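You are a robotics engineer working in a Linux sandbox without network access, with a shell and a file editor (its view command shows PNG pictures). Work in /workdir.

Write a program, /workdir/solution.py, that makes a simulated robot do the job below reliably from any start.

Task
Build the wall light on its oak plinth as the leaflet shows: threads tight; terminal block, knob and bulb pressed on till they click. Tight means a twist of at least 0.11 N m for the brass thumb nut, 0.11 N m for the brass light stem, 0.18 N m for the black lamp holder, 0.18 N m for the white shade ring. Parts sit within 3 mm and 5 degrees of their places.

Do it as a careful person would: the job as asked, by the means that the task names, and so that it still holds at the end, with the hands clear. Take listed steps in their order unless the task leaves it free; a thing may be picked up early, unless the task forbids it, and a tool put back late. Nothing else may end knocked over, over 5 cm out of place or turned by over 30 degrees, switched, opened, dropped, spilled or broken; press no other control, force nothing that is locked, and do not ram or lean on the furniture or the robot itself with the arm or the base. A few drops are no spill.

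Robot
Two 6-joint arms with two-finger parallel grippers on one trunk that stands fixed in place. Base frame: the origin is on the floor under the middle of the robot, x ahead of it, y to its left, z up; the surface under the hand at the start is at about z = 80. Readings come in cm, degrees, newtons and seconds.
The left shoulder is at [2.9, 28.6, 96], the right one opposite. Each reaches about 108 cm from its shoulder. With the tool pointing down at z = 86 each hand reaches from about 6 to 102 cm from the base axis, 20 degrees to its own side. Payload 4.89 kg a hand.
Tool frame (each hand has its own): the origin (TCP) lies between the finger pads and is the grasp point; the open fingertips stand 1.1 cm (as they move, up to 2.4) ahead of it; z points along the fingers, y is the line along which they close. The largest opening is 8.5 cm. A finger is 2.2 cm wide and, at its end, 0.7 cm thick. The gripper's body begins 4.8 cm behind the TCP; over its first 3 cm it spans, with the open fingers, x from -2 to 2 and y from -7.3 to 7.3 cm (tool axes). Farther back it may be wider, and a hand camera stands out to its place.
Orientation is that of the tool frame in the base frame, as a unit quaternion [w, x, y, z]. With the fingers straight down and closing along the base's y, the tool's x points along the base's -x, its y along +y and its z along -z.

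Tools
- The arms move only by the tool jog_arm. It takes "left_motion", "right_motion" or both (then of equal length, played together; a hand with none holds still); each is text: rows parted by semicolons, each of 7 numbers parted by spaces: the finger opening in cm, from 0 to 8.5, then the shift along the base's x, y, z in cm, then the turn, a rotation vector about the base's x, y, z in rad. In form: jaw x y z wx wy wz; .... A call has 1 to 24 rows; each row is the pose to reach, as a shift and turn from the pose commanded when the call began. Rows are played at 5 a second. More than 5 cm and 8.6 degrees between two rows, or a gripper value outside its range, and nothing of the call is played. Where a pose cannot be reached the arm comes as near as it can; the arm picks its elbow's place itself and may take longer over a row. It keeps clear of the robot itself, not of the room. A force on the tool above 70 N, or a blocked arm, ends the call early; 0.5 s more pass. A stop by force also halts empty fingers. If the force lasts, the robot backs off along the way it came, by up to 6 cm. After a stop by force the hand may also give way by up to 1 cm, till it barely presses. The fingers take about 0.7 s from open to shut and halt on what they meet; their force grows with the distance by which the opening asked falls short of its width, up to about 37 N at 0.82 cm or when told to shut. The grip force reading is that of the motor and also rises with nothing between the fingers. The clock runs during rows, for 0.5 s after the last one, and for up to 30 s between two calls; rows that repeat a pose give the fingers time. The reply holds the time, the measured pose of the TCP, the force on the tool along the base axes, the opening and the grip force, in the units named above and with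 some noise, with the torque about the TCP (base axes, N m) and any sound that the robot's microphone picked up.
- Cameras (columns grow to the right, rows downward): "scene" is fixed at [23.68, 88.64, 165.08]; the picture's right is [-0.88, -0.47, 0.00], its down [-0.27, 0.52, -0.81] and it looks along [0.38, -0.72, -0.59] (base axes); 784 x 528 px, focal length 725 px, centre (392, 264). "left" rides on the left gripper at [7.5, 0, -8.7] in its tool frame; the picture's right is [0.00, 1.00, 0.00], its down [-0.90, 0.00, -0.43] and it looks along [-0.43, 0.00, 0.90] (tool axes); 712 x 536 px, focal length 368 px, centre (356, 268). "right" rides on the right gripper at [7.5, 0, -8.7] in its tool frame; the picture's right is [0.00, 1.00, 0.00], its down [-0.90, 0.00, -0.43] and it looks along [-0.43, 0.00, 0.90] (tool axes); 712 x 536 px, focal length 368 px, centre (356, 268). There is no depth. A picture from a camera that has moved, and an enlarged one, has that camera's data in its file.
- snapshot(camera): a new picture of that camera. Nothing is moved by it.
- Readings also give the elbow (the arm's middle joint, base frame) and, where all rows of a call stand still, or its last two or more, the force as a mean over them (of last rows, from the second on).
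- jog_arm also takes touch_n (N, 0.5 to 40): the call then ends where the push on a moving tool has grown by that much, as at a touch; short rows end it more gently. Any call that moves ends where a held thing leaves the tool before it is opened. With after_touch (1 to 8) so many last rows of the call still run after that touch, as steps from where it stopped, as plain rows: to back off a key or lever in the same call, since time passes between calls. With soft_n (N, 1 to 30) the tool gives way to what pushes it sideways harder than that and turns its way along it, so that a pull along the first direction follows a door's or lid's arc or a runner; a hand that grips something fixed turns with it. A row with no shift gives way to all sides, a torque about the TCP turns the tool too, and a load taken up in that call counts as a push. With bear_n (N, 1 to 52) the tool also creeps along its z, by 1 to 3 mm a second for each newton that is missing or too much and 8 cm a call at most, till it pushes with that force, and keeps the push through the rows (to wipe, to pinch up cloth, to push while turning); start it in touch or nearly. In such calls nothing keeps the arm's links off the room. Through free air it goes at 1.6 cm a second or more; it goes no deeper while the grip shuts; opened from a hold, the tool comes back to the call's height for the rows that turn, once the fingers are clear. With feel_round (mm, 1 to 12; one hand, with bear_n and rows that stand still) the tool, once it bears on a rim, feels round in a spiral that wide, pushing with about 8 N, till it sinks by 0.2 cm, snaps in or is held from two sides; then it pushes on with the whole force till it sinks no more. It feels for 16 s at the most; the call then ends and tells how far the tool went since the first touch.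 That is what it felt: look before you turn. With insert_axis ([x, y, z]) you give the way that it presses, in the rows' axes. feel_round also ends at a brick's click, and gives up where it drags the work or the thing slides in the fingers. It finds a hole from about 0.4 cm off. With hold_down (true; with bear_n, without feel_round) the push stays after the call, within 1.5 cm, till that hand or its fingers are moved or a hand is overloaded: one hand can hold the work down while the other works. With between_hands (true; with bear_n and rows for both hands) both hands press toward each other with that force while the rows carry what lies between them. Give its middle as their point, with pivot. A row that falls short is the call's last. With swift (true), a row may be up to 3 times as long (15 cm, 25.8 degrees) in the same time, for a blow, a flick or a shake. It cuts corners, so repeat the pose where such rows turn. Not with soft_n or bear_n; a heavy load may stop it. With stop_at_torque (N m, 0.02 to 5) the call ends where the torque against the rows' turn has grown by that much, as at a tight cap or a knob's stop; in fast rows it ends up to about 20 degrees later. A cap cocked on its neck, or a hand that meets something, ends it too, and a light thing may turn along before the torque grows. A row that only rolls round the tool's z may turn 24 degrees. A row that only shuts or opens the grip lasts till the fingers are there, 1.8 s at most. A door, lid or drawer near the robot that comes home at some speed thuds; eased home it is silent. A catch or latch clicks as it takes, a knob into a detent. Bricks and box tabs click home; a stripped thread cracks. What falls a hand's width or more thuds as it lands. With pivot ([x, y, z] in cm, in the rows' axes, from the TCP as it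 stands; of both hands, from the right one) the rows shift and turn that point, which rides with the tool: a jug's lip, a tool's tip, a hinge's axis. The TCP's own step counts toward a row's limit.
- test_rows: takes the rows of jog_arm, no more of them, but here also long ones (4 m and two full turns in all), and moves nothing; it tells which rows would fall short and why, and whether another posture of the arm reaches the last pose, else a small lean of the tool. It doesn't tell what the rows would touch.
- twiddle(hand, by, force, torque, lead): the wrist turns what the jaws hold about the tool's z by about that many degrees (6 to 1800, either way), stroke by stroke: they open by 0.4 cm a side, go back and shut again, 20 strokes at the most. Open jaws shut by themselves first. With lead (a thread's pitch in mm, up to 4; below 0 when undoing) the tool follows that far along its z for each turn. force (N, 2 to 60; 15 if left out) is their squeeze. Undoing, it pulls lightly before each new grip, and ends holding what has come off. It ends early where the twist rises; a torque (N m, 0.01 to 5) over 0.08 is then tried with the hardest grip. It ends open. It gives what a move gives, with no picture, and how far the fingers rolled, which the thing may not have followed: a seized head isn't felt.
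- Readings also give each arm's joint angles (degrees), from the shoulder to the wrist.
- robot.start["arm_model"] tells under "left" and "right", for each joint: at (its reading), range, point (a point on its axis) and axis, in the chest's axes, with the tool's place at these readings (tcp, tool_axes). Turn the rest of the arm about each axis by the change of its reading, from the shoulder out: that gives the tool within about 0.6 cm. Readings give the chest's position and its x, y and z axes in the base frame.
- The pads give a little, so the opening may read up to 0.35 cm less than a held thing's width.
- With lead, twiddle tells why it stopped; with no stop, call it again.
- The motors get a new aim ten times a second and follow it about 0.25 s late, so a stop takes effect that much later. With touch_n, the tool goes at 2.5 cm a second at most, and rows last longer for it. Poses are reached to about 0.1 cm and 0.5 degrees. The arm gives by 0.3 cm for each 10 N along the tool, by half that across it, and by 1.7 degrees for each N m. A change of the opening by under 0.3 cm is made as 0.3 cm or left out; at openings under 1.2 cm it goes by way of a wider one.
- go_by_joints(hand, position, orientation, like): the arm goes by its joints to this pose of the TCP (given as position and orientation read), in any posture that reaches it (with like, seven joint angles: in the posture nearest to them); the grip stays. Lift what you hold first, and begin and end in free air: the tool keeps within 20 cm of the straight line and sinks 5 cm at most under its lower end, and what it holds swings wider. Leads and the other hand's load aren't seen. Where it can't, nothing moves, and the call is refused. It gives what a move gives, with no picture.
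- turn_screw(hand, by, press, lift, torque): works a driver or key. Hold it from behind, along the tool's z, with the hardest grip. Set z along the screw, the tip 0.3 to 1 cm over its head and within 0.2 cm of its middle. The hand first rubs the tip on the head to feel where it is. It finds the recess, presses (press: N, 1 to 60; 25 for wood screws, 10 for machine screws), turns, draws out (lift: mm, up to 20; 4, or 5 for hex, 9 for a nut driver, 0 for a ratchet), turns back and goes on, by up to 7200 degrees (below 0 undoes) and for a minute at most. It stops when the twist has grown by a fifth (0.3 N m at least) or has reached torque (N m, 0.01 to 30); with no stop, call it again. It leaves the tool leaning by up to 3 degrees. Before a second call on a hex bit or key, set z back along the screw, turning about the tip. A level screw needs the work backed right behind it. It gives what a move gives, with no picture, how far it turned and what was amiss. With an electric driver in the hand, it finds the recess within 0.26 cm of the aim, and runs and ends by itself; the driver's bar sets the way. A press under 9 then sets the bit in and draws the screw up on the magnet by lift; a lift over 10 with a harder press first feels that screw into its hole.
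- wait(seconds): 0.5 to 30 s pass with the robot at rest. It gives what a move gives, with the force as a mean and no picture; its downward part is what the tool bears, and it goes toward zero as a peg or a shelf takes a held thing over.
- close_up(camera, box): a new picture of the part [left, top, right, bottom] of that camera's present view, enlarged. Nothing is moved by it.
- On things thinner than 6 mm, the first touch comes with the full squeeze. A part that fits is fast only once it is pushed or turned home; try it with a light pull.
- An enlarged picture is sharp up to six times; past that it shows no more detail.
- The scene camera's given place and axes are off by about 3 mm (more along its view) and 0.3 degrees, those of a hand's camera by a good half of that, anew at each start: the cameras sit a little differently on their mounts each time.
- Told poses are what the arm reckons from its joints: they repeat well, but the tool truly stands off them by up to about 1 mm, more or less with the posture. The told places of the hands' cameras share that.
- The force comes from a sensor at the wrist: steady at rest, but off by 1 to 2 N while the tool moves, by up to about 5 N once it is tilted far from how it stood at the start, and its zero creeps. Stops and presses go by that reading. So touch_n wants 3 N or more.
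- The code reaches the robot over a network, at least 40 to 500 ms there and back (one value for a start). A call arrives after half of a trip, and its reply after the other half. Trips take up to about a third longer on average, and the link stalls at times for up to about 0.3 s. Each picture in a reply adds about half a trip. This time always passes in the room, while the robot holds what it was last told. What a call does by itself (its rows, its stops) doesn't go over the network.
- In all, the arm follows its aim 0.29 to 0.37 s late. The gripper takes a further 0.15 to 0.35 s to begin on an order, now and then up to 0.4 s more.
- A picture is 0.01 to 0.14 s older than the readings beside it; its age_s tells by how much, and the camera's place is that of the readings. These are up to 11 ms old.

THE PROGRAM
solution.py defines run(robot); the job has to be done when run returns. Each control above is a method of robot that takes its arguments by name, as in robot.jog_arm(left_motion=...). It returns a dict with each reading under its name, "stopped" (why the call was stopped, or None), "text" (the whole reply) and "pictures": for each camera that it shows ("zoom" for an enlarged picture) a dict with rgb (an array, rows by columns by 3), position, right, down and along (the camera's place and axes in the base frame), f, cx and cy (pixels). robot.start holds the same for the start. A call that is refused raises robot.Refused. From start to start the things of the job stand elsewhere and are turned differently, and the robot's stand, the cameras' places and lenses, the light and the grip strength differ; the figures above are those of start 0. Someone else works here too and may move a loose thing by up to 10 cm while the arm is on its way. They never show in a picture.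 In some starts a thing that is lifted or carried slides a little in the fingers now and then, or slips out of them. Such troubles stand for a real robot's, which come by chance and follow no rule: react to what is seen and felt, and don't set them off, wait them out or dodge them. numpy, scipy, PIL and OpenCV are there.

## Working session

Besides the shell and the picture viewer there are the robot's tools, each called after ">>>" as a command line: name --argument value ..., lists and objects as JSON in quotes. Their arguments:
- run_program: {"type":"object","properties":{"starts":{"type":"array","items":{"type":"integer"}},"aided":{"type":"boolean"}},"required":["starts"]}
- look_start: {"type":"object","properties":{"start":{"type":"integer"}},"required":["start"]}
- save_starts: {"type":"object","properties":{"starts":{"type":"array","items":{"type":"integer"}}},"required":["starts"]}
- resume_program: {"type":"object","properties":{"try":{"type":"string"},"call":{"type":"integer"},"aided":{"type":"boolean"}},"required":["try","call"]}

Start 0 reads:
clock: 0.0
left_position: [57.74, 16.23, 110.73]
left_orientation: [0.0, -0.001, 1.0, 0.0]
left_wrist_force: [0.0, 0.0, 0.0]
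left_moment: [0.0, 0.0, 0.0]
left_finger_gap: 8.53
left_grasp_force: 0.2
left_joint angles: [13.0, 9.6, 0.0, 84.7, 94.3, 90.0, 13.1]
left_elbow: [12.8, 39.69, 137.9]
right_position: [60.93, -36.13, 107.72]
right_orientation: [0.001, 0.0, 1.0, -0.002]
right_wrist_force: [0.0, 0.0, 0.0]
right_moment: [0.0, 0.0, 0.0]
right_finger_gap: 8.53
right_grasp_force: 0.0
right_joint angles: [-7.9, 6.6, 0.0, 92.7, 99.4, 90.2, -7.8]
right_elbow: [10.9, -42.0, 138.21]
chest position: [-0.01, -0.01, 96.01]
chest axes: [[1.0, -0.0002, 0.0], [0.0002, 1.0, 0.0], [0.0, 0.0, 1.0]]
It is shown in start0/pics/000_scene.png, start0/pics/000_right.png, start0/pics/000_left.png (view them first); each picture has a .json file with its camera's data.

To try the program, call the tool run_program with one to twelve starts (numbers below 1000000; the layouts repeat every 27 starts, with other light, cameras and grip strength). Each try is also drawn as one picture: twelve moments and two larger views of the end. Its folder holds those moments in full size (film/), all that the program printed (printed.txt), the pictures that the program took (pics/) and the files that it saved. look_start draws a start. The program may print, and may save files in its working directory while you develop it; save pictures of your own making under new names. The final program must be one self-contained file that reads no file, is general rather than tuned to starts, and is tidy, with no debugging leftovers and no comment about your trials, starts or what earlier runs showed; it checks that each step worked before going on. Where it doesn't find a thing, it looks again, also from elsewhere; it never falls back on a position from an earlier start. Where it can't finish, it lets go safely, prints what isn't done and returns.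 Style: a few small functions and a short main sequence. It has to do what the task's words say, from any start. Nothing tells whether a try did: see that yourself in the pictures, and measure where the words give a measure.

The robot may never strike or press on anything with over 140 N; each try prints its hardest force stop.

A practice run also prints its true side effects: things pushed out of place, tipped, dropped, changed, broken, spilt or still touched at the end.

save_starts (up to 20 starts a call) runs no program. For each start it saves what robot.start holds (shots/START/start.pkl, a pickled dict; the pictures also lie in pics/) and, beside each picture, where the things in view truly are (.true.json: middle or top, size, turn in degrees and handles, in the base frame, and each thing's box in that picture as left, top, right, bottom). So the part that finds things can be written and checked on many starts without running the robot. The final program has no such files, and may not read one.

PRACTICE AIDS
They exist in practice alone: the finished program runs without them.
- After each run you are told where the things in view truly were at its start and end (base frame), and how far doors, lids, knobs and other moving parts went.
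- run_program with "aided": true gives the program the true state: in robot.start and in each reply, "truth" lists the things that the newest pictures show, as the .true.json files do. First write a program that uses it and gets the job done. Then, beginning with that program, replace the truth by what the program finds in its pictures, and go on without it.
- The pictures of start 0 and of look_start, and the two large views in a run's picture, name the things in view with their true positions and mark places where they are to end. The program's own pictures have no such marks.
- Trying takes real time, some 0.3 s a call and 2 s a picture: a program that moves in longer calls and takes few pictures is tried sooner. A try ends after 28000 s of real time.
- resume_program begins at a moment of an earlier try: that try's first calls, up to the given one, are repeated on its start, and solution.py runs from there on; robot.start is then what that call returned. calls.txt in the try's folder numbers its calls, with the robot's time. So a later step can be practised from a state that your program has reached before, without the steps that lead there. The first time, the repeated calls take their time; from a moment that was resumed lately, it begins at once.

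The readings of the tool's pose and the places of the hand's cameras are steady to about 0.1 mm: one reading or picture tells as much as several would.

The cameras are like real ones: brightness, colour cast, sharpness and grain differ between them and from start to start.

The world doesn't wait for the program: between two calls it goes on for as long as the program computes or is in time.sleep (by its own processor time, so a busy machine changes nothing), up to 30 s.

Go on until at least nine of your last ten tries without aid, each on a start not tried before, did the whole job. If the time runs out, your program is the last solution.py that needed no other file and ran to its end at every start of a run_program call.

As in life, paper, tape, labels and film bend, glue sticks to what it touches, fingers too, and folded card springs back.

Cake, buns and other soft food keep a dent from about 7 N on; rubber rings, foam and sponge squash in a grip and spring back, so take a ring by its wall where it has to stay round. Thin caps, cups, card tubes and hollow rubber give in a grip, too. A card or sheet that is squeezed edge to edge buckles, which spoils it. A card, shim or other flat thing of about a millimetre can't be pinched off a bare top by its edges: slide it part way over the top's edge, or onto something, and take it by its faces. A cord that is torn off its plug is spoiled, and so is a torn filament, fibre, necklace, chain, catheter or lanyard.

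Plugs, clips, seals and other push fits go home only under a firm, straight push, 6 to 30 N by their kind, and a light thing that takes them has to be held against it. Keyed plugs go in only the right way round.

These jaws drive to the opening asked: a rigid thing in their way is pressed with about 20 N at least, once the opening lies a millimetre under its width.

```bash
cd /workdir; ls -laR . | head -60; cat start0/pics/*.json; nproc; free -g; python3 -V
```

```text
.:
total 16
drwxr-xr-x  4 agent agent 4096 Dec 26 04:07 .
drwxr-xr-x 22 root  root  4096 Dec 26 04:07 ..
drwxr-xr-x  2 agent agent 4096 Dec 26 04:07 pics
drwxr-xr-x  3 agent agent 4096 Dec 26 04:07 start0

./pics:
total 8
drwxr-xr-x 2 agent agent 4096 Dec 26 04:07 .
drwxr-xr-x 4 agent agent 4096 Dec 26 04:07 ..

./start0:
total 12
drwxr-xr-x 3 agent agent 4096 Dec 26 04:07 .
drwxr-xr-x 4 agent agent 4096 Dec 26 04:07 ..
drwxr-xr-x 2 agent agent 4096 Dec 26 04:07 pics

./start0/pics:
total 1688
drwxr-xr-x 2 agent agent   4096 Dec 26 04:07 .
drwxr-xr-x 3 agent agent   4096 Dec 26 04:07 ..
-rw-r--r-- 1 agent agent    191 Jan  1  1970 000_left.json
-rw-r--r-- 1 agent agent 525881 Jan  1  1970 000_left.png
-rw-r--r-- 1 agent agent    194 Jan  1  1970 000_right.json
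-rw-r--r-- 1 agent agent 571677 Jan  1  1970 000_right.png
-rw-r--r-- 1 agent agent    196 Jan  1  1970 000_scene.json
-rw-r--r-- 1 agent agent 603783 Jan  1  1970 000_scene.png
{"position": [50.25, 16.15, 119.43], "right": [-0.003, 1.0, -0.0001], "down": [0.903, 0.0027, 0.4298], "along": [0.4297, 0.0011, -0.903], "f": 368.3, "cx": 356.0, "cy": 268.0, "age_s": 0.124}{"position": [53.39, -36.14, 116.5], "right": [-0.001, 1.0, -0.0029], "down": [0.9019, 0.0022, 0.4318], "along": [0.4318, -0.0022, -0.9019], "f": 368.3, "cx": 356.0, "cy": 268.0, "age_s": 0.115}{"position": [23.68, 88.64, 165.08], "right": [-0.8844, -0.4668, 0.0], "down": [-0.2738, 0.5188, -0.8099], "along": [0.3781, -0.7162, -0.5866], "f": 725.3, "cx": 392.0, "cy": 264.0, "age_s": 0.12}2
               total        used        free      shared  buff/cache   available
Mem:               3           0           3           0           0           3
Swap:              0           0           0
Python 3.13.15
```

View /workdir/start0/pics/000_scene.png

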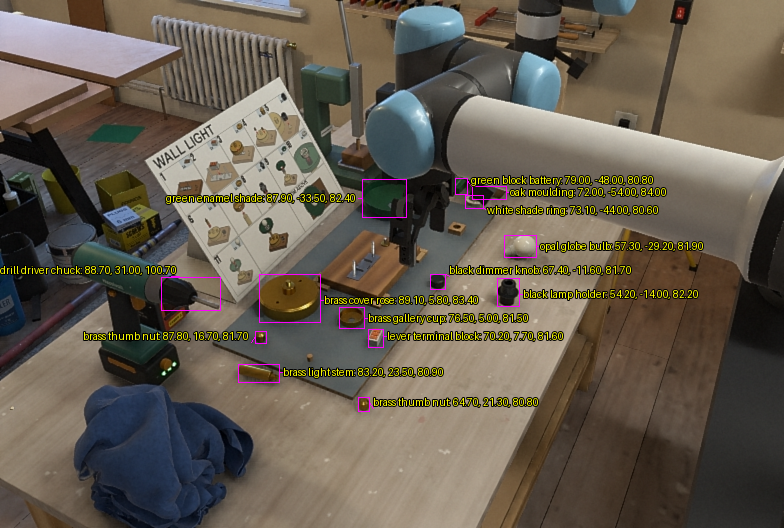

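View /workdir/start0/pics/000_right.png

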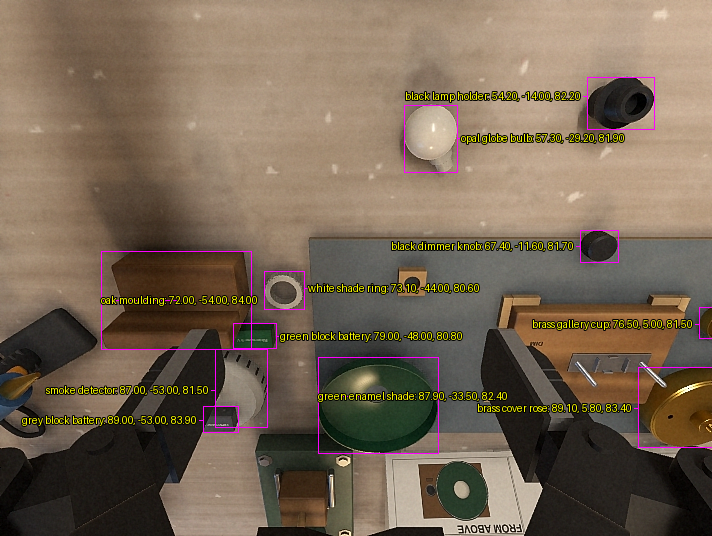

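View /workdir/start0/pics/000_left.png

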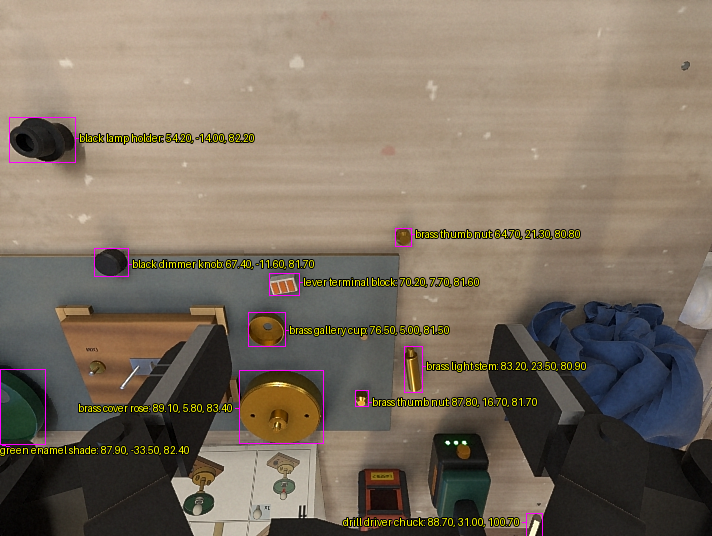

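>>> save_starts --starts '[0,1,2,3,4,5,6,7,8,9,10,11,12,13,14,15,16,17,18,19]'

```text
shots/0: start.pkl, pics/000_scene.true.json, pics/000_right.true.json, pics/000_left.true.json
shots/1: start.pkl, pics/000_scene.true.json, pics/000_right.true.json, pics/000_left.true.json
shots/2: start.pkl, pics/000_scene.true.json, pics/000_right.true.json, pics/000_left.true.json
shots/3: start.pkl, pics/000_scene.true.json, pics/000_right.true.json, pics/000_left.true.json
shots/4: start.pkl, pics/000_scene.true.json, pics/000_right.true.json, pics/000_left.true.json
shots/5: start.pkl, pics/000_scene.true.json, pics/000_right.true.json, pics/000_left.true.json
shots/6: start.pkl, pics/000_scene.true.json, pics/000_right.true.json, pics/000_left.true.json
shots/7: start.pkl, pics/000_scene.true.json, pics/000_right.true.json, pics/000_left.true.json
shots/8: start.pkl, pics/000_scene.true.json, pics/000_right.true.json, pics/000_left.true.json
shots/9: start.pkl, pics/000_scene.true.json, pics/000_right.true.json, pics/000_left.true.json
shots/10: start.pkl, pics/000_scene.true.json, pics/000_right.true.json, pics/000_left.true.json
shots/11: start.pkl, pics/000_scene.true.json, pics/000_right.true.json, pics/000_left.true.json
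shots/12: start.pkl, pics/000_scene.true.json, pics/000_right.true.json, pics/000_left.true.json
shots/13: start.pkl, pics/000_scene.true.json, pics/000_right.true.json, pics/000_left.true.json
shots/14: start.pkl, pics/000_scene.true.json, pics/000_right.true.json, pics/000_left.true.json
shots/15: start.pkl, pics/000_scene.true.json, pics/000_right.true.json, pics/000_left.true.json
shots/16: start.pkl, pics/000_scene.true.json, pics/000_right.true.json, pics/000_left.true.json
shots/17: start.pkl, pics/000_scene.true.json, pics/000_right.true.json, pics/000_left.true.json
shots/18: start.pkl, pics/000_scene.true.json, pics/000_right.true.json, pics/000_left.true.json
shots/19: start.pkl, pics/000_scene.true.json, pics/000_right.true.json, pics/000_left.true.json
```

>>> look_start --start 1

```text
clock: 0.0
left_position: [53.78, 15.73, 112.11]
left_orientation: [0.0, 0.0, 1.0, 0.0]
left_wrist_force: [0.0, 0.0, 0.0]
left_moment: [0.0, 0.0, 0.0]
left_finger_gap: 8.52
left_grasp_force: 0.0
left_joint angles: [14.6, 5.0, 0.0, 87.9, 92.9, 90.0, 14.5]
left_elbow: [9.41, 40.4, 138.29]
right_position: [49.87, -25.63, 115.62]
right_orientation: [0.001, 0.0, 1.0, 0.0]
right_wrist_force: [0.0, 0.0, 0.0]
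right_moment: [0.0, 0.0, 0.0]
right_finger_gap: 8.52
right_grasp_force: 0.1
right_joint angles: [3.8, -5.9, 0.0, 93.7, 87.8, 90.0, 3.8]
right_elbow: [1.61, -41.6, 138.31]
chest position: [0.0, -0.01, 96.01]
chest axes: [[1.0, 0.0, 0.0], [0.0, 1.0, 0.0], [0.0, 0.0, 1.0]]
pictures: runs/002_start1/pics/000_scene.png, runs/002_start1/pics/000_right.png, runs/002_start1/pics/000_left.png
```

```bash
cd /workdir; cat shots/0/pics/000_scene.true.json | python3 -m json.tool --compact; echo; cat shots/0/pics/000_left.true.json; echo; python3 -c "
import pickle
s=pickle.load(open('shots/0/start.pkl','rb'))
for k,v in s.items():
    if k=='pictures':
        for c,p in v.items(): print(c,{a:(b.shape if a=='rgb' else b) for a,b in p.items()})
    else: print(k,':',v)
"; python3 -c "
import cv2,scipy,numpy,PIL;print(cv2.__version__,scipy.__version__,numpy.__version__,PIL.__version__)"; pip list 2>/dev/null; which gcc g++ cc
```

```text
{"time_s":0.0,"things":[{"name":"brass cover rose","centre":[89.1,5.8,83.4],"size":[11.0,11.0,5.0],"yaw":-90.0,"tilt":0,"foot_top_z":[80.9,85.9],"box":[259,274,320,322]},{"name":"brass gallery cup","centre":[76.5,5.0,81.5],"size":[4.4,4.4,1.3],"yaw":-90.0,"tilt":0,"foot_top_z":[80.9,82.2],"box":[339,307,364,328]},{"name":"green enamel shade","centre":[87.9,-33.5,82.4],"size":[14.4,14.0,3.0],"yaw":2.0,"tilt":0,"foot_top_z":[80.9,83.9],"box":[362,179,406,217]},{"name":"lever terminal block","centre":[70.2,7.7,81.6],"size":[3.0,1.8,1.4],"yaw":101.0,"tilt":0,"foot_top_z":[80.9,82.3],"box":[368,329,383,347]},{"name":"brass thumb nut","centre":[87.8,16.7,81.7],"size":[1.6,1.6,1.7],"yaw":113.0,"tilt":0,"foot_top_z":[80.9,82.6],"box":[255,331,266,343]},{"name":"brass thumb nut","centre":[64.7,21.3,80.8],"size":[1.6,1.6,1.7],"yaw":-21.0,"tilt":0,"foot_top_z":[80.0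,81.7],"box":[358,397,369,411]},{"name":"black dimmer knob","centre":[67.4,-11.6,81.7],"size":[2.8,2.8,1.7],"yaw":-90.0,"tilt":0,"foot_top_z":[80.9,82.6],"box":[430,274,445,289]},{"name":"brass light stem","centre":[83.2,23.5,80.9],"size":[1.8,1.8,6.7],"yaw":99.0,"tilt":90,"foot_top_z":[79.9,81.9],"box":[238,364,279,382]},{"name":"black lamp holder","centre":[54.2,-14.0,82.2],"size":[4.0,3.9,4.5],"yaw":-99.0,"tilt":0,"foot_top_z":[80.0,84.5],"box":[497,278,519,306]},{"name":"white shade ring","centre":[73.1,-44.0,80.6],"size":[4.2,4.2,1.2],"yaw":178.0,"tilt":0,"foot_top_z":[80.0,81.2],"box":[465,195,483,208]},{"name":"opal globe bulb","centre":[57.3,-29.2,81.9],"size":[4.5,4.5,6.4],"yaw":32.0,"tilt":67,"foot_top_z":[78.6,85.2],"box":[504,235,536,257]},{"name":"oak moulding","centre":[72.0,-54.0,84.0],"size":[12.0,7.0,8.0],"yaw":-90.0,"tilt":0,"foot_top_z":[80.0,88.0],"box":[472,186,506,199]},{"name":"green block battery","centre":[79.0,-48.0,80.8],"size":[4.6,2.6,1.7],"yaw":-90.0,"tilt":0,"foot_top_z":[80.0,81.7],"box":[455,178,467,194]},{"name":"drill driver chuck","centre":[88.7,31.0,100.7],"moves":"turns","axis":[1.0,0.0,0.0],"pivot":[93.0,31.0,100.7],"now":-0.0,"shut_open":[0.0,360.0],"box":[161,277,220,310]},{"name":"grey block battery","centre":[89.0,-53.0,83.9],"size":[4.6,2.6,1.7],"yaw":-90.0,"tilt":0,"foot_top_z":[83.1,84.8]},{"name":"smoke detector","centre":[87.0,-53.0,81.5],"size":[11.0,11.0,3.0],"yaw":-90.0,"tilt":0,"foot_top_z":[80.0,83.0]}]}

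{"time_s": 0.0, "things": [{"name": "brass cover rose", "centre": [89.1, 5.8, 83.4], "size": [11.0, 11.0, 5.0], "yaw": -90.0, "tilt": 0, "foot_top_z": [80.9, 85.9], "box": [239, 370, 323, 443]}, {"name": "brass gallery cup", "centre": [76.5, 5.0, 81.5], "size": [4.4, 4.4, 1.3], "yaw": -90.0, "tilt": 0, "foot_top_z": [80.9, 82.2], "box": [248, 312, 285, 346]}, {"name": "green enamel shade", "centre": [87.9, -33.5, 82.4], "size": [14.4, 14.0, 3.0], "yaw": 2.0, "tilt": 0, "foot_top_z": [80.9, 83.9], "box": [0, 369, 45, 444]}, {"name": "lever terminal block", "centre": [70.2, 7.7, 81.6], "size": [3.0, 1.8, 1.4], "yaw": 101.0, "tilt": 0, "foot_top_z": [80.9, 82.3], "box": [269, 273, 299, 295]}, {"name": "brass thumb nut", "centre": [87.8, 16.7, 81.7], "size": [1.6, 1.6, 1.7], "yaw": 113.0, "tilt": 0, "foot_top_z": [80.9, 82.6], "box": [355, 390, 368, 406]}, {"name": "brass thumb nut", "centre": [64.7, 21.3, 80.8], "size": [1.6, 1.6, 1.7], "yaw": -21.0, "tilt": 0, "foot_top_z": [80.0, 81.7], "box": [395, 228, 411, 246]}, {"name": "black dimmer knob", "centre": [67.4, -11.6, 81.7], "size": [2.8, 2.8, 1.7], "yaw": -90.0, "tilt": 0, "foot_top_z": [80.9, 82.6], "box": [94, 248, 128, 276]}, {"name": "brass light stem", "centre": [83.2, 23.5, 80.9], "size": [1.8, 1.8, 6.7], "yaw": 99.0, "tilt": 90, "foot_top_z": [79.9, 81.9], "box": [404, 346, 422, 392]}, {"name": "black lamp holder", "centre": [54.2, -14.0, 82.2], "size": [4.0, 3.9, 4.5], "yaw": -99.0, "tilt": 0, "foot_top_z": [80.0, 84.5], "box": [9, 117, 75, 162]}, {"name": "white shade ring", "centre": [73.1, -44.0, 80.6], "size": [4.2, 4.2, 1.2], "yaw": 178.0, "tilt": 0, "foot_top_z": [80.0, 81.2]}, {"name": "opal globe bulb", "centre": [57.3, -29.2, 81.9], "size": [4.5, 4.5, 6.4], "yaw": 32.0, "tilt": 67, "foot_top_z": [78.6,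 85.2]}, {"name": "oak moulding", "centre": [72.0, -54.0, 84.0], "size": [12.0, 7.0, 8.0], "yaw": -90.0, "tilt": 0, "foot_top_z": [80.0, 88.0]}, {"name": "green block battery", "centre": [79.0, -48.0, 80.8], "size": [4.6, 2.6, 1.7], "yaw": -90.0, "tilt": 0, "foot_top_z": [80.0, 81.7]}, {"name": "drill driver chuck", "centre": [88.7, 31.0, 100.7], "moves": "turns", "axis": [1.0, 0.0, 0.0], "pivot": [93.0, 31.0, 100.7], "now": -0.0, "shut_open": [0.0, 360.0], "box": [526, 513, 542, 536]}, {"name": "grey block battery", "centre": [89.0, -53.0, 83.9], "size": [4.6, 2.6, 1.7], "yaw": -90.0, "tilt": 0, "foot_top_z": [83.1, 84.8]}, {"name": "smoke detector", "centre": [87.0, -53.0, 81.5], "size": [11.0, 11.0, 3.0], "yaw": -90.0, "tilt": 0, "foot_top_z": [80.0, 83.0]}]}
stopped : None
text : clock: 0.0
left_position: [57.74, 16.23, 110.73]
left_orientation: [0.0, -0.001, 1.0, 0.0]
left_wrist_force: [0.0, 0.0, 0.0]
left_moment: [0.0, 0.0, 0.0]
left_finger_gap: 8.53
left_grasp_force: 0.2
left_joint angles: [13.0, 9.6, 0.0, 84.7, 94.3, 90.0, 13.1]
left_elbow: [12.8, 39.69, 137.9]
right_position: [60.93, -36.13, 107.72]
right_orientation: [0.001, 0.0, 1.0, -0.002]
right_wrist_force: [0.0, 0.0, 0.0]
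right_moment: [0.0, 0.0, 0.0]
right_finger_gap: 8.53
right_grasp_force: 0.0
right_joint angles: [-7.9, 6.6, 0.0, 92.7, 99.4, 90.2, -7.8]
right_elbow: [10.9, -42.0, 138.21]
chest position: [-0.01, -0.01, 96.01]
chest axes: [[1.0, -0.0002, 0.0], [0.0002, 1.0, 0.0], [0.0, 0.0, 1.0]]
clock : 0.0
left_position : [57.74, 16.23, 110.73]
left_orientation : [0.0, -0.001, 1.0, 0.0]
left_wrist_force : [0.0, 0.0, 0.0]
left_moment : [0.0, 0.0, 0.0]
left_finger_gap : 8.53
left_grasp_force : 0.2
left_joint angles : [13.0, 9.6, 0.0, 84.7, 94.3, 90.0, 13.1]
left_elbow : [12.8, 39.69, 137.9]
right_position : [60.93, -36.13, 107.72]
right_orientation : [0.001, 0.0, 1.0, -0.002]
right_wrist_force : [0.0, 0.0, 0.0]
right_moment : [0.0, 0.0, 0.0]
right_finger_gap : 8.53
right_grasp_force : 0.0
right_joint angles : [-7.9, 6.6, 0.0, 92.7, 99.4, 90.2, -7.8]
right_elbow : [10.9, -42.0, 138.21]
chest position : [-0.01, -0.01, 96.01]
chest axes : [[1.0, -0.0002, 0.0], [0.0002, 1.0, 0.0], [0.0, 0.0, 1.0]]
scene {'position': array([ 23.68,  88.64, 165.08]), 'right': array([-0.8844, -0.4668,  0.    ]), 'down': array([-0.2738,  0.5188, -0.8099]), 'along': array([ 0.3781, -0.7162, -0.5866]), 'f': 725.3, 'cx': 392.0, 'cy': 264.0, 'age_s': 0.12, 'rgb': (528, 784, 3)}
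right {'position': array([ 53.39, -36.14, 116.5 ]), 'right': array([-0.001 ,  1.    , -0.0029]), 'down': array([0.9019, 0.0022, 0.4318]), 'along': array([ 0.4318, -0.0022, -0.9019]), 'f': 368.3, 'cx': 356.0, 'cy': 268.0, 'age_s': 0.115, 'rgb': (536, 712, 3)}
left {'position': array([ 50.25,  16.15, 119.43]), 'right': array([-3.e-03,  1.e+00, -1.e-04]), 'down': array([0.903 , 0.0027, 0.4298]), 'along': array([ 0.4297,  0.0011, -0.903 ]), 'f': 368.3, 'cx': 356.0, 'cy': 268.0, 'age_s': 0.124, 'rgb': (536, 712, 3)}
arm_model : {'left': {'at': [13.04, 9.64, 0.0, 84.69, 94.33, 89.97, 13.14], 'range': [[-170.0, 170.0], [-95.0, 112.0], [0.0, 0.0], [2.0, 164.0], [-66.0, 273.0], [-170.0, 170.0], [-175.0, 175.0]], 'point': [[6.0, 42.0, 0.0], [2.89, 28.56, 0.0], [2.89, 28.56, 0.0], [12.78, 39.71, 41.9], [50.86, 30.89, 38.94], [47.99, 18.52, 38.94], [57.73, 16.26, 28.94]], 'axis': [[0.0, 0.0, -1.0], [0.2257, 0.9742, 0.0], [0.0, 0.0, 0.0], [0.2257, 0.9742, 0.0], [-0.2257, -0.9742, 0.0], [0.9742, -0.2257, 0.0001], [0.0, 0.0006, 1.0]], 'slides': [False, False, False, False, False, False, False], 'tcp': [57.73, 16.25, 14.74], 'tool_axes': [[-1.0, -0.0018, 0.0], [-0.0018, 1.0, -0.0006], [0.0, -0.0006, -1.0]]}, 'right': {'at': [-7.86, 6.61, 0.0, 92.66, 99.42, 90.17, -7.85], 'range': [[-170.0, 170.0], [-95.0, 112.0], [0.0, 0.0], [2.0, 164.0], [-66.0, 273.0], [-170.0, 170.0], [-175.0, 175.0]], 'point': [[6.0, -42.0, 0.0], [7.89, -28.33, 0.0], [7.89, -28.33, 0.0], [10.95, -41.98, 42.22], [49.27, -47.26, 35.9], [51.0, -34.68, 35.9], [60.93, -36.08, 25.92]], 'axis': [[0.0, 0.0, 1.0], [0.1367, 0.9906, 0.0], [0.0, 0.0, 0.0], [0.1367, 0.9906, 0.0], [-0.1367, -0.9906, 0.0], [-0.9906, 0.1367, -0.0024], [0.002, -0.0033, -1.0]], 'slides': [False, False, False, False, False, False, False], 'tcp': [60.96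, -36.13, 11.72], 'tool_axes': [[-1.0, 0.0001, -0.002], [0.0002, 1.0, -0.0033], [0.002, -0.0033, -1.0]]}}
4.12.0 1.16.1 2.3.5 12.3.0which: no gcc in (/usr/local/sbin:/usr/local/bin:/usr/sbin:/usr/bin:/sbin:/bin)
which: no g++ in (/usr/local/sbin:/usr/local/bin:/usr/sbin:/usr/bin:/sbin:/bin)
which: no cc in (/usr/local/sbin:/usr/local/bin:/usr/sbin:/usr/bin:/sbin:/bin)
```

View /workdir/runs/002_start1/pics/000_scene.png

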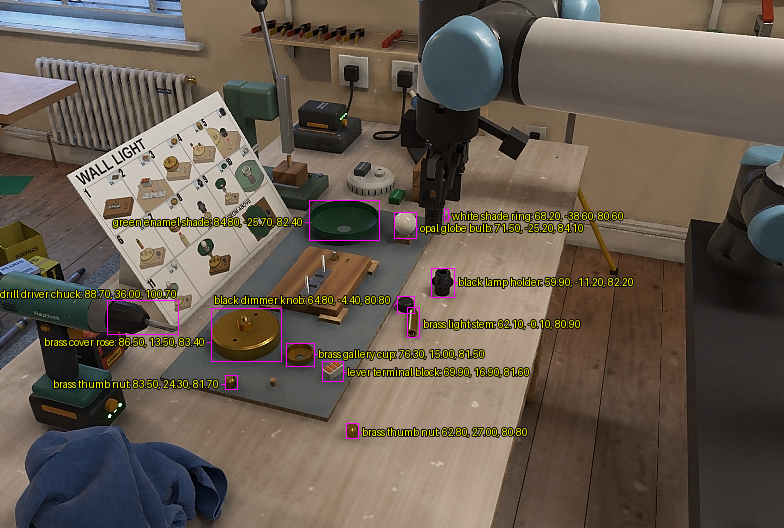

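>>> save_starts --starts '[20,21,22,23,24,25,26]'

```text
shots/20: start.pkl, pics/000_scene.true.json, pics/000_right.true.json, pics/000_left.true.json
shots/21: start.pkl, pics/000_scene.true.json, pics/000_right.true.json, pics/000_left.true.json
shots/22: start.pkl, pics/000_scene.true.json, pics/000_right.true.json, pics/000_left.true.json
shots/23: start.pkl, pics/000_scene.true.json, pics/000_right.true.json, pics/000_left.true.json
shots/24: start.pkl, pics/000_scene.true.json, pics/000_right.true.json, pics/000_left.true.json
shots/25: start.pkl, pics/000_scene.true.json, pics/000_right.true.json, pics/000_left.true.json
shots/26: start.pkl, pics/000_scene.true.json, pics/000_right.true.json, pics/000_left.true.json
```

```bash
cd /workdir; cat > lay.py <<'E'
import json,glob
names=None
for s in range(27):
    th={}
    for c in ['scene','left','right']:
        for t in json.load(open(f'shots/{s}/pics/000_{c}.true.json'))['things']:
            th[(t['name'],tuple(t['centre']))]=t
    print('== start',s)
    for (n,c),t in th.items():
        print('   %-24s %-22s yaw %6s tilt %4s size %s z %s'%(n,c,t.get('yaw'),t.get('tilt'),t.get('size'),t.get('foot_top_z')))
E
python3 lay.py | grep -v -E "battery|smoke|chuck|moulding" | cut -c1-130 | head -120; python3 lay.py | awk '{print $1,$2,$3}' | grep -v == | sed 's/(.*//' | sort | uniq -c
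```

```text
== start 0
   brass cover rose         (89.1, 5.8, 83.4)      yaw  -90.0 tilt    0 size [11.0, 11.0, 5.0] z [80.9, 85.9]
   brass gallery cup        (76.5, 5.0, 81.5)      yaw  -90.0 tilt    0 size [4.4, 4.4, 1.3] z [80.9, 82.2]
   green enamel shade       (87.9, -33.5, 82.4)    yaw    2.0 tilt    0 size [14.4, 14.0, 3.0] z [80.9, 83.9]
   lever terminal block     (70.2, 7.7, 81.6)      yaw  101.0 tilt    0 size [3.0, 1.8, 1.4] z [80.9, 82.3]
   brass thumb nut          (87.8, 16.7, 81.7)     yaw  113.0 tilt    0 size [1.6, 1.6, 1.7] z [80.9, 82.6]
   brass thumb nut          (64.7, 21.3, 80.8)     yaw  -21.0 tilt    0 size [1.6, 1.6, 1.7] z [80.0, 81.7]
   black dimmer knob        (67.4, -11.6, 81.7)    yaw  -90.0 tilt    0 size [2.8, 2.8, 1.7] z [80.9, 82.6]
   brass light stem         (83.2, 23.5, 80.9)     yaw   99.0 tilt   90 size [1.8, 1.8, 6.7] z [79.9, 81.9]
   black lamp holder        (54.2, -14.0, 82.2)    yaw  -99.0 tilt    0 size [4.0, 3.9, 4.5] z [80.0, 84.5]
   white shade ring         (73.1, -44.0, 80.6)    yaw  178.0 tilt    0 size [4.2, 4.2, 1.2] z [80.0, 81.2]
   opal globe bulb          (57.3, -29.2, 81.9)    yaw   32.0 tilt   67 size [4.5, 4.5, 6.4] z [78.6, 85.2]
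== start 1
   brass cover rose         (86.5, 13.5, 83.4)     yaw  -90.0 tilt    0 size [11.0, 11.0, 5.0] z [80.9, 85.9]
   brass gallery cup        (76.3, 15.0, 81.5)     yaw   18.0 tilt    0 size [4.4, 4.4, 1.3] z [80.9, 82.2]
   green enamel shade       (84.8, -25.7, 82.4)    yaw   77.0 tilt    0 size [14.4, 14.0, 3.0] z [80.9, 83.9]
   lever terminal block     (69.9, 16.9, 81.6)     yaw   66.0 tilt    0 size [3.0, 1.8, 1.4] z [80.9, 82.3]
   brass thumb nut          (83.5, 24.3, 81.7)     yaw   66.0 tilt    0 size [1.6, 1.6, 1.7] z [80.9, 82.6]
   brass thumb nut          (62.8, 27.0, 80.8)     yaw   47.0 tilt    0 size [1.6, 1.6, 1.7] z [80.0, 81.7]
   black dimmer knob        (64.8, -4.4, 80.8)     yaw   84.0 tilt    0 size [2.8, 2.8, 1.7] z [80.0, 81.7]
   brass light stem         (62.1, -0.1, 80.9)     yaw   14.0 tilt   90 size [1.8, 1.8, 6.7] z [79.6, 82.2]
   black lamp holder        (59.9, -11.2, 82.2)    yaw -144.0 tilt    0 size [4.0, 3.9, 4.5] z [80.0, 84.5]
   white shade ring         (68.2, -38.6, 80.6)    yaw  -19.0 tilt    0 size [4.2, 4.2, 1.2] z [80.0, 81.2]
   opal globe bulb          (71.5, -25.2, 84.1)    yaw  -90.0 tilt    0 size [4.5, 4.5, 6.4] z [80.9, 87.2]
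== start 2
   brass cover rose         (89.6, 21.2, 83.4)     yaw   84.0 tilt    0 size [11.0, 11.0, 5.0] z [80.9, 85.9]
   brass gallery cup        (78.0, 34.2, 80.6)     yaw -127.0 tilt    0 size [4.4, 4.4, 1.3] z [80.0, 81.3]
   green enamel shade       (88.8, -21.7, 82.4)    yaw  100.0 tilt    0 size [14.4, 14.0, 3.0] z [80.9, 83.9]
   lever terminal block     (66.5, 5.2, 81.4)      yaw    6.0 tilt   32 size [3.0, 1.8, 1.4] z [80.0, 82.9]
   brass thumb nut          (69.9, 9.9, 81.7)      yaw   97.0 tilt    0 size [1.6, 1.6, 1.7] z [80.9, 82.6]
   brass thumb nut          (66.1, 26.5, 80.8)     yaw    7.0 tilt    0 size [1.6, 1.6, 1.7] z [80.0, 81.7]
   black dimmer knob        (59.4, -6.6, 80.8)     yaw   70.0 tilt    0 size [2.8, 2.8, 1.7] z [80.0, 81.7]
   brass light stem         (90.9, 40.3, 80.9)     yaw -117.0 tilt   90 size [1.8, 1.8, 6.7] z [79.7, 82.1]
   black lamp holder        (70.2, -10.6, 83.1)    yaw   31.0 tilt    0 size [4.0, 3.9, 4.5] z [80.9, 85.4]
   white shade ring         (67.3, -25.8, 81.5)    yaw  -66.0 tilt    0 size [4.2, 4.2, 1.2] z [80.9, 82.1]
   opal globe bulb          (60.4, -21.2, 81.9)    yaw -127.0 tilt   67 size [4.5, 4.5, 6.4] z [77.7, 86.0]
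   oak light plinth         (81.0, 0.0, 83.9)      yaw  -90.0 tilt    0 size [18.0, 13.0, 6.0] z [80.9, 86.9]
== start 3
   brass cover rose         (91.5, 23.5, 83.4)     yaw  -90.0 tilt    0 size [11.0, 11.0, 5.0] z [80.9, 85.9]
   brass gallery cup        (80.0, 39.4, 80.6)     yaw  153.0 tilt    0 size [4.4, 4.4, 1.3] z [80.0, 81.3]
   green enamel shade       (92.3, -17.7, 82.4)    yaw  102.0 tilt    0 size [14.4, 14.0, 3.0] z [80.9, 83.9]
   lever terminal block     (91.7, 34.6, 81.6)     yaw -172.0 tilt    0 size [3.0, 1.8, 1.4] z [80.9, 82.3]
   brass thumb nut          (75.1, 18.4, 81.7)     yaw  146.0 tilt    0 size [1.6, 1.6, 1.7] z [80.9, 82.6]
   brass thumb nut          (65.3, 30.6, 80.8)     yaw   96.0 tilt    0 size [1.6, 1.6, 1.7] z [80.0, 81.7]
   black dimmer knob        (68.4, -9.1, 80.8)     yaw -175.0 tilt    0 size [2.8, 2.8, 1.7] z [80.0, 81.7]
   brass light stem         (79.8, 29.8, 81.8)     yaw    1.0 tilt   90 size [1.8, 1.8, 6.7] z [80.9, 82.7]
   black lamp holder        (75.3, 8.0, 83.1)      yaw  178.0 tilt    0 size [4.0, 3.9, 4.5] z [80.9, 85.4]
   white shade ring         (63.9, -20.4, 80.6)    yaw   83.0 tilt    0 size [4.2, 4.2, 1.2] z [80.0, 81.2]
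   opal globe bulb          (76.5, -15.2, 84.1)    yaw  -90.0 tilt    0 size [4.5, 4.5, 6.4] z [80.9, 87.2]
== start 4
   brass cover rose         (86.5, 8.5, 83.4)      yaw  -90.0 tilt    0 size [11.0, 11.0, 5.0] z [80.9, 85.9]
   brass gallery cup        (72.6, 3.1, 81.5)      yaw  156.0 tilt    0 size [4.4, 4.4, 1.3] z [80.9, 82.2]
   green enamel shade       (87.4, -32.3, 82.4)    yaw  -81.0 tilt    0 size [14.4, 14.0, 3.0] z [80.9, 83.9]
   lever terminal block     (91.2, 17.0, 81.6)     yaw  107.0 tilt    0 size [3.0, 1.8, 1.4] z [80.9, 82.3]
   brass thumb nut          (75.2, 9.7, 81.7)      yaw -169.0 tilt    0 size [1.6, 1.6, 1.7] z [80.9, 82.6]
   brass thumb nut          (68.3, 20.7, 81.7)     yaw  -60.0 tilt    0 size [1.6, 1.6, 1.7] z [80.9, 82.6]
   black dimmer knob        (67.2, -17.8, 81.7)    yaw   92.0 tilt    0 size [2.8, 2.8, 1.7] z [80.9, 82.6]
   brass light stem         (69.2, 11.0, 81.8)     yaw   23.0 tilt   90 size [1.8, 1.8, 6.7] z [80.9, 82.7]
   black lamp holder        (59.8, -24.5, 82.2)    yaw  149.0 tilt    0 size [4.0, 3.9, 4.5] z [80.0, 84.5]
   white shade ring         (65.9, -39.3, 81.2)    yaw  -64.0 tilt   17 size [4.2, 4.2, 1.2] z [79.8, 82.6]
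   opal globe bulb          (71.5, -30.2, 84.1)    yaw  -90.0 tilt    0 size [4.5, 4.5, 6.4] z [80.9, 87.2]
   oak light plinth         (81.0, -10.0, 83.9)    yaw  -90.0 tilt    0 size [18.0, 13.0, 6.0] z [80.9, 86.9]
   wall light kit board     (81.0, -10.0, 81.0)    yaw  -90.0 tilt    0 size [62.0, 28.0, 2.1] z [80.0, 82.1]
== start 5
   brass cover rose         (86.5, 23.5, 83.4)     yaw  -90.0 tilt    0 size [11.0, 11.0, 5.0] z [80.9, 85.9]
   brass gallery cup        (67.4, 13.0, 81.5)     yaw  123.0 tilt    0 size [4.4, 4.4, 1.3] z [80.9, 82.2]
   green enamel shade       (88.6, -18.0, 82.4)    yaw   -4.0 tilt    0 size [14.4, 14.0, 3.0] z [80.9, 83.9]
   lever terminal block     (86.3, 32.2, 81.6)     yaw  -53.0 tilt    0 size [3.0, 1.8, 1.4] z [80.9, 82.3]
   brass thumb nut          (73.2, 29.4, 81.7)     yaw   98.0 tilt    0 size [1.6, 1.6, 1.7] z [80.9, 82.6]
   brass thumb nut          (68.1, 29.0, 81.7)     yaw -114.0 tilt    0 size [1.6, 1.6, 1.7] z [80.9, 82.6]
   black dimmer knob        (60.8, 0.0, 80.8)      yaw  173.0 tilt    0 size [2.8, 2.8, 1.7] z [80.0, 81.7]
   brass light stem         (78.7, 38.6, 81.1)     yaw    5.0 tilt   85 size [1.8, 1.8, 6.7] z [79.7, 82.6]
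   black lamp holder        (68.2, -8.5, 83.1)     yaw  -26.0 tilt    0 size [4.0, 3.9, 4.5] z [80.9, 85.4]
   white shade ring         (70.7, -26.4, 81.4)    yaw -155.0 tilt   24 size [4.2, 4.2, 1.2] z [79.7, 83.1]
   opal globe bulb          (58.3, -17.7, 81.9)    yaw -179.0 tilt   67 size [4.5, 4.5, 6.4] z [78.6, 85.2]
   oak light plinth         (81.0, 5.0, 83.9)      yaw  -90.0 tilt    0 size [18.0, 13.0, 6.0] z [80.9, 86.9]
   wall light kit board     (81.0, 5.0, 81.0)      yaw  -90.0 tilt    0 size [62.0, 28.0, 2.1] z [80.0, 82.1]
== start 6
   brass cover rose         (88.8, 22.1, 83.4)     yaw   75.0 tilt    0 size [11.0, 11.0, 5.0] z [80.9, 85.9]
   brass gallery cup        (93.1, 33.4, 81.5)     yaw  -38.0 tilt    0 size [4.4, 4.4, 1.3] z [80.9, 82.2]
   green enamel shade       (90.5, -16.5, 82.4)    yaw  -90.0 tilt    0 size [14.4, 14.0, 3.0] z [80.9, 83.9]
   lever terminal block     (71.3, 19.6, 81.3)     yaw    3.0 tilt   27 size [3.0, 1.8, 1.4] z [80.0, 82.6]
   brass thumb nut          (72.3, 13.0, 81.7)     yaw -126.0 tilt    0 size [1.6, 1.6, 1.7] z [80.9, 82.6]
   brass thumb nut          (74.0, 32.7, 81.7)     yaw    2.0 tilt    0 size [1.6, 1.6, 1.7] z [80.9, 82.6]
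   black dimmer knob        (70.8, -3.5, 81.3)     yaw -137.0 tilt   23 size [2.8, 2.8, 1.7] z [79.8, 82.9]
   brass light stem         (74.7, 38.7, 81.2)     yaw  -21.0 tilt  100 size [1.8, 1.8, 6.7] z [79.4, 83.1]
   black lamp holder        (74.8, 5.8, 83.1)      yaw  -96.0 tilt    0 size [4.0, 3.9, 4.5] z [80.9, 85.4]
   white shade ring         (71.1, -27.1, 81.1)    yaw   71.0 tilt   15 size [4.2, 4.2, 1.2] z [79.9, 82.3]
   opal globe bulb          (65.5, -11.3, 81.9)    yaw  107.0 tilt   67 size [4.5, 4.5, 6.4] z [78.6, 85.2]
   oak light plinth         (86.0, 5.0, 83.9)      yaw  -90.0 tilt    0 size [18.0, 13.0, 6.0] z [80.9, 86.9]
   wall light kit board     (86.0, 5.0, 81.0)      yaw  -90.0 tilt    0 size [62.0, 28.0, 2.1] z [80.0, 82.1]
== start 7
   brass cover rose         (83.0, 6.9, 83.4)      yaw -100.0 tilt    0 size [11.0, 11.0, 5.0] z [80.9, 85.9]
   brass gallery cup        (71.5, 5.0, 81.5)      yaw  -90.0 tilt    0 size [4.4, 4.4, 1.3] z [80.9, 82.2]
   green enamel shade       (80.5, -31.5, 82.4)    yaw  -90.0 tilt    0 size [14.4, 14.0, 3.0] z [80.9, 83.9]
   lever terminal block     (65.1, -0.9, 81.6)     yaw  138.0 tilt    0 size [3.0, 1.8, 1.4] z [80.9, 82.3]
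   brass thumb nut          (60.7, 13.1, 80.8)     yaw -112.0 tilt    0 size [1.6, 1.6, 1.7] z [80.0, 81.7]
   brass thumb nut          (65.3, 15.1, 81.7)     yaw  -37.0 tilt    0 size [1.6, 1.6, 1.7] z [80.9, 82.6]
   black dimmer knob        (57.3, -16.2, 80.8)    yaw  117.0 tilt    0 size [2.8, 2.8, 1.7] z [80.0, 81.7]
   brass light stem         (68.0, 9.9, 81.8)      yaw  136.0 tilt   90 size [1.8, 1.8, 6.7] z [80.9, 82.7]
   black lamp holder        (63.3, -7.8, 83.1)     yaw  141.0 tilt    0 size [4.0, 3.9, 4.5] z [80.9, 85.4]
   white shade ring         (58.2, -35.5, 80.6)    yaw  149.0 tilt    0 size [4.2, 4.2, 1.2] z [80.0, 81.2]
   opal globe bulb          (66.5, -30.2, 84.1)    yaw  -90.0 tilt    0 size [4.5, 4.5, 6.4] z [80.9, 87.2]
   glue gun switch          (75.0, -72.0, 94.9)    yaw   None tilt None size None z None
== start 8
   brass cover rose         (91.8, 9.8, 83.4)      yaw  127.0 tilt    0 size [11.0, 11.0, 5.0] z [80.9, 85.9]
   brass gallery cup        (79.6, 22.6, 81.2)     yaw -179.0 tilt   14 size [4.4, 4.4, 1.3] z [80.0, 82.3]
   green enamel shade       (90.5, -31.5, 82.4)    yaw  -90.0 tilt    0 size [14.4, 14.0, 3.0] z [80.9, 83.9]
   lever terminal block     (73.2, -2.5, 81.6)     yaw  172.0 tilt    0 size [3.0, 1.8, 1.4] z [80.9, 82.3]
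   brass thumb nut          (84.2, 20.7, 81.7)     yaw -158.0 tilt    0 size [1.6, 1.6, 1.7] z [80.9, 82.6]
   brass thumb nut          (66.2, 15.4, 80.8)     yaw  148.0 tilt    0 size [1.6, 1.6, 1.7] z [80.0, 81.7]
   black dimmer knob        (68.1, -20.7, 80.8)    yaw  102.0 tilt    0 size [2.8, 2.8, 1.7] z [80.0, 81.7]
   brass light stem         (79.1, 2.6, 81.8)      yaw -173.0 tilt   90 size [1.8, 1.8, 6.7] z [80.9, 82.7]
   black lamp holder        (76.5, -24.0, 83.1)    yaw  -90.0 tilt    0 size [4.0, 3.9, 4.5] z [80.9, 85.4]
   white shade ring         (71.6, -40.6, 81.2)    yaw -108.0 tilt   17 size [4.2, 4.2, 1.2] z [79.7, 82.6]
   opal globe bulb          (69.5, -32.1, 82.1)    yaw   26.0 tilt   81 size [4.5, 4.5, 6.4] z [79.4, 84.8]
   oak light plinth         (86.0, -10.0, 83.9)    yaw  -90.0 tilt    0 size [18.0, 13.0, 6.0] z [80.9, 86.9]
== start 9
   brass cover rose         (89.0, 28.2, 83.4)     yaw   -8.0 tilt    0 size [11.0, 11.0, 5.0] z [80.9, 85.9]
   brass gallery cup        (70.9, 28.4, 81.2)     yaw  179.0 tilt   16 size [4.4, 4.4, 1.3] z [80.0, 82.5]
      1 arbor press ram
     27 black dimmer knob
     27 black lamp holder
     27 brass cover rose
     27 brass gallery cup
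     27 brass light stem
     54 brass thumb nut
      2 drill driver 
     18 drill driver chuck
      2 drill driver direction
      2 drill driver trigger
      1 glue gun switch
     19 green block battery
     27 green enamel shade
      4 grey block battery
     27 lever terminal block
     13 oak light plinth
     24 oak moulding 
     27 opal globe bulb
      4 smoke detector 
      8 smoke detector test
      6 wall light kit
     27 white shade ringException ignored on flushing sys.stdout:
BrokenPipeError: [Errno 32] Broken pipe
```

```bash
cd /workdir; cat > solution.py <<'E'
import numpy as np
def run(robot):
    r=robot.close_up(camera='scene',box=[60,85,290,335])
    print(r['text'])
    r=robot.close_up(camera='scene',box=[65,120,195,250])
    r=robot.close_up(camera='scene',box=[140,90,270,220])
    r=robot.close_up(camera='scene',box=[180,170,310,300])
    r=robot.close_up(camera='scene',box=[100,200,230,330])
    r=robot.close_up(camera='scene',box=[260,235,390,330])
    r=robot.close_up(camera='scene',box=[200,295,350,400])
    print(r.keys(), {k:(v.shape if k=='rgb' else v) for k,v in r['pictures']['zoom'].items()})
    print([m for m in dir(robot) if not m.startswith('_')])
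E
```

```text
(no output)
```

>>> run_program --starts '[1]' --aided true

```text
start 1: the program ran to its end; ended at 1 s after 7 calls; force stops 0; side effects: none; picture: runs/004_start1/film.png
truly, at the start (base frame, cm): brass cover rose middle [86.5, 13.5, 83.4], turned -90.0 degrees; brass gallery cup middle [76.3, 15.0, 81.5], turned 18.0 degrees; green enamel shade middle [84.8, -25.7, 82.4], turned 77.0 degrees; lever terminal block middle [69.9, 16.9, 81.6], turned 66.0 degrees; brass thumb nut middle [83.5, 24.3, 81.7], turned 66.0 degrees; brass thumb nut middle [62.8, 27.0, 80.8], turned 47.0 degrees; black dimmer knob middle [64.8, -4.4, 80.8], turned 84.0 degrees; brass light stem middle [62.1, -0.1, 80.9], turned 14.0 degrees; black lamp holder middle [59.9, -11.2, 82.2], turned -144.0 degrees; white shade ring middle [68.2, -38.6, 80.6], turned -19.0 degrees; opal globe bulb middle [71.5, -25.2, 84.1], turned -90.0 degrees; drill driver chuck middle [88.7, 36.0, 100.7], turned to -0.0 degrees (shut 0.0, open 360.0)
truly, at the end (base frame, cm): brass cover rose middle [86.5, 13.5, 83.4], turned -90.0 degrees; brass gallery cup middle [76.3, 15.0, 81.5], turned 18.0 degrees; green enamel shade middle [84.8, -25.7, 82.4], turned 77.0 degrees; lever terminal block middle [69.9, 16.9, 81.6], turned 66.0 degrees; brass thumb nut middle [83.5, 24.3, 81.7], turned 66.0 degrees; brass thumb nut middle [62.8, 27.0, 80.8], turned 47.0 degrees; black dimmer knob middle [64.8, -4.4, 80.8], turned 84.0 degrees; brass light stem middle [62.1, -0.1, 80.9], turned 14.0 degrees; black lamp holder middle [59.9, -11.2, 82.2], turned -144.0 degrees; white shade ring middle [68.2, -38.6, 80.6], turned -19.0 degrees; opal globe bulb middle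 [71.5, -25.2, 84.1], turned -90.0 degrees; drill driver chuck middle [88.7, 36.0, 100.7], turned to -0.0 degrees (shut 0.0, open 360.0)
truly, parts that move: drill driver chuck turns from 0 (shut) to 360 (open) degrees: -0 at the start, -0 to -0 on the way, -0 at the end
2.11 times; it has an f, cx and cy of its own
dict_keys(['stopped', 'text', '5.03 times; it has an f, cx and cy of its own', 'truth', 'pictures']) {'position': array([ 34.19,  95.17, 155.76]), 'right': array([-0.9484, -0.317 ,  0.    ]), 'down': array([-0.17  ,  0.5085, -0.8441]), 'along': array([ 0.2676, -0.8006, -0.5362]), 'f': 3647.4, 'cx': 980.3, 'cy': -155.9, 'age_s': 0.045, 'rgb': (528, 784, 3)}
['Refused', 'start']
```

```bash
cd /workdir; ls -R runs/004_start1; cat runs/004_start1/calls.txt
```

```text
runs/004_start1:
calls.txt
film
film.png
pics
printed.txt
solution.py

runs/004_start1/film:
00_0s.png
01_0s.png
02_0s.png
03_0s.png
04_0s.png
05_0s.png
06_1s.png
07_1s.png
08_1s.png
09_1s.png
10_1s.png
11_1s.png

runs/004_start1/pics:
000_left.json
000_left.png
000_right.json
000_right.png
000_scene.json
000_scene.png
001_zoom.json
001_zoom.png
002_zoom.json
002_zoom.png
003_zoom.json
003_zoom.png
004_zoom.json
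004_zoom.png
005_zoom.json
005_zoom.png
006_zoom.json
006_zoom.png
007_zoom.json
007_zoom.png
1 0.1 s close_up
2 0.1 s close_up
3 0.2 s close_up
4 0.3 s close_up
5 0.4 s close_up
6 0.5 s close_up
7 0.5 s close_up
```

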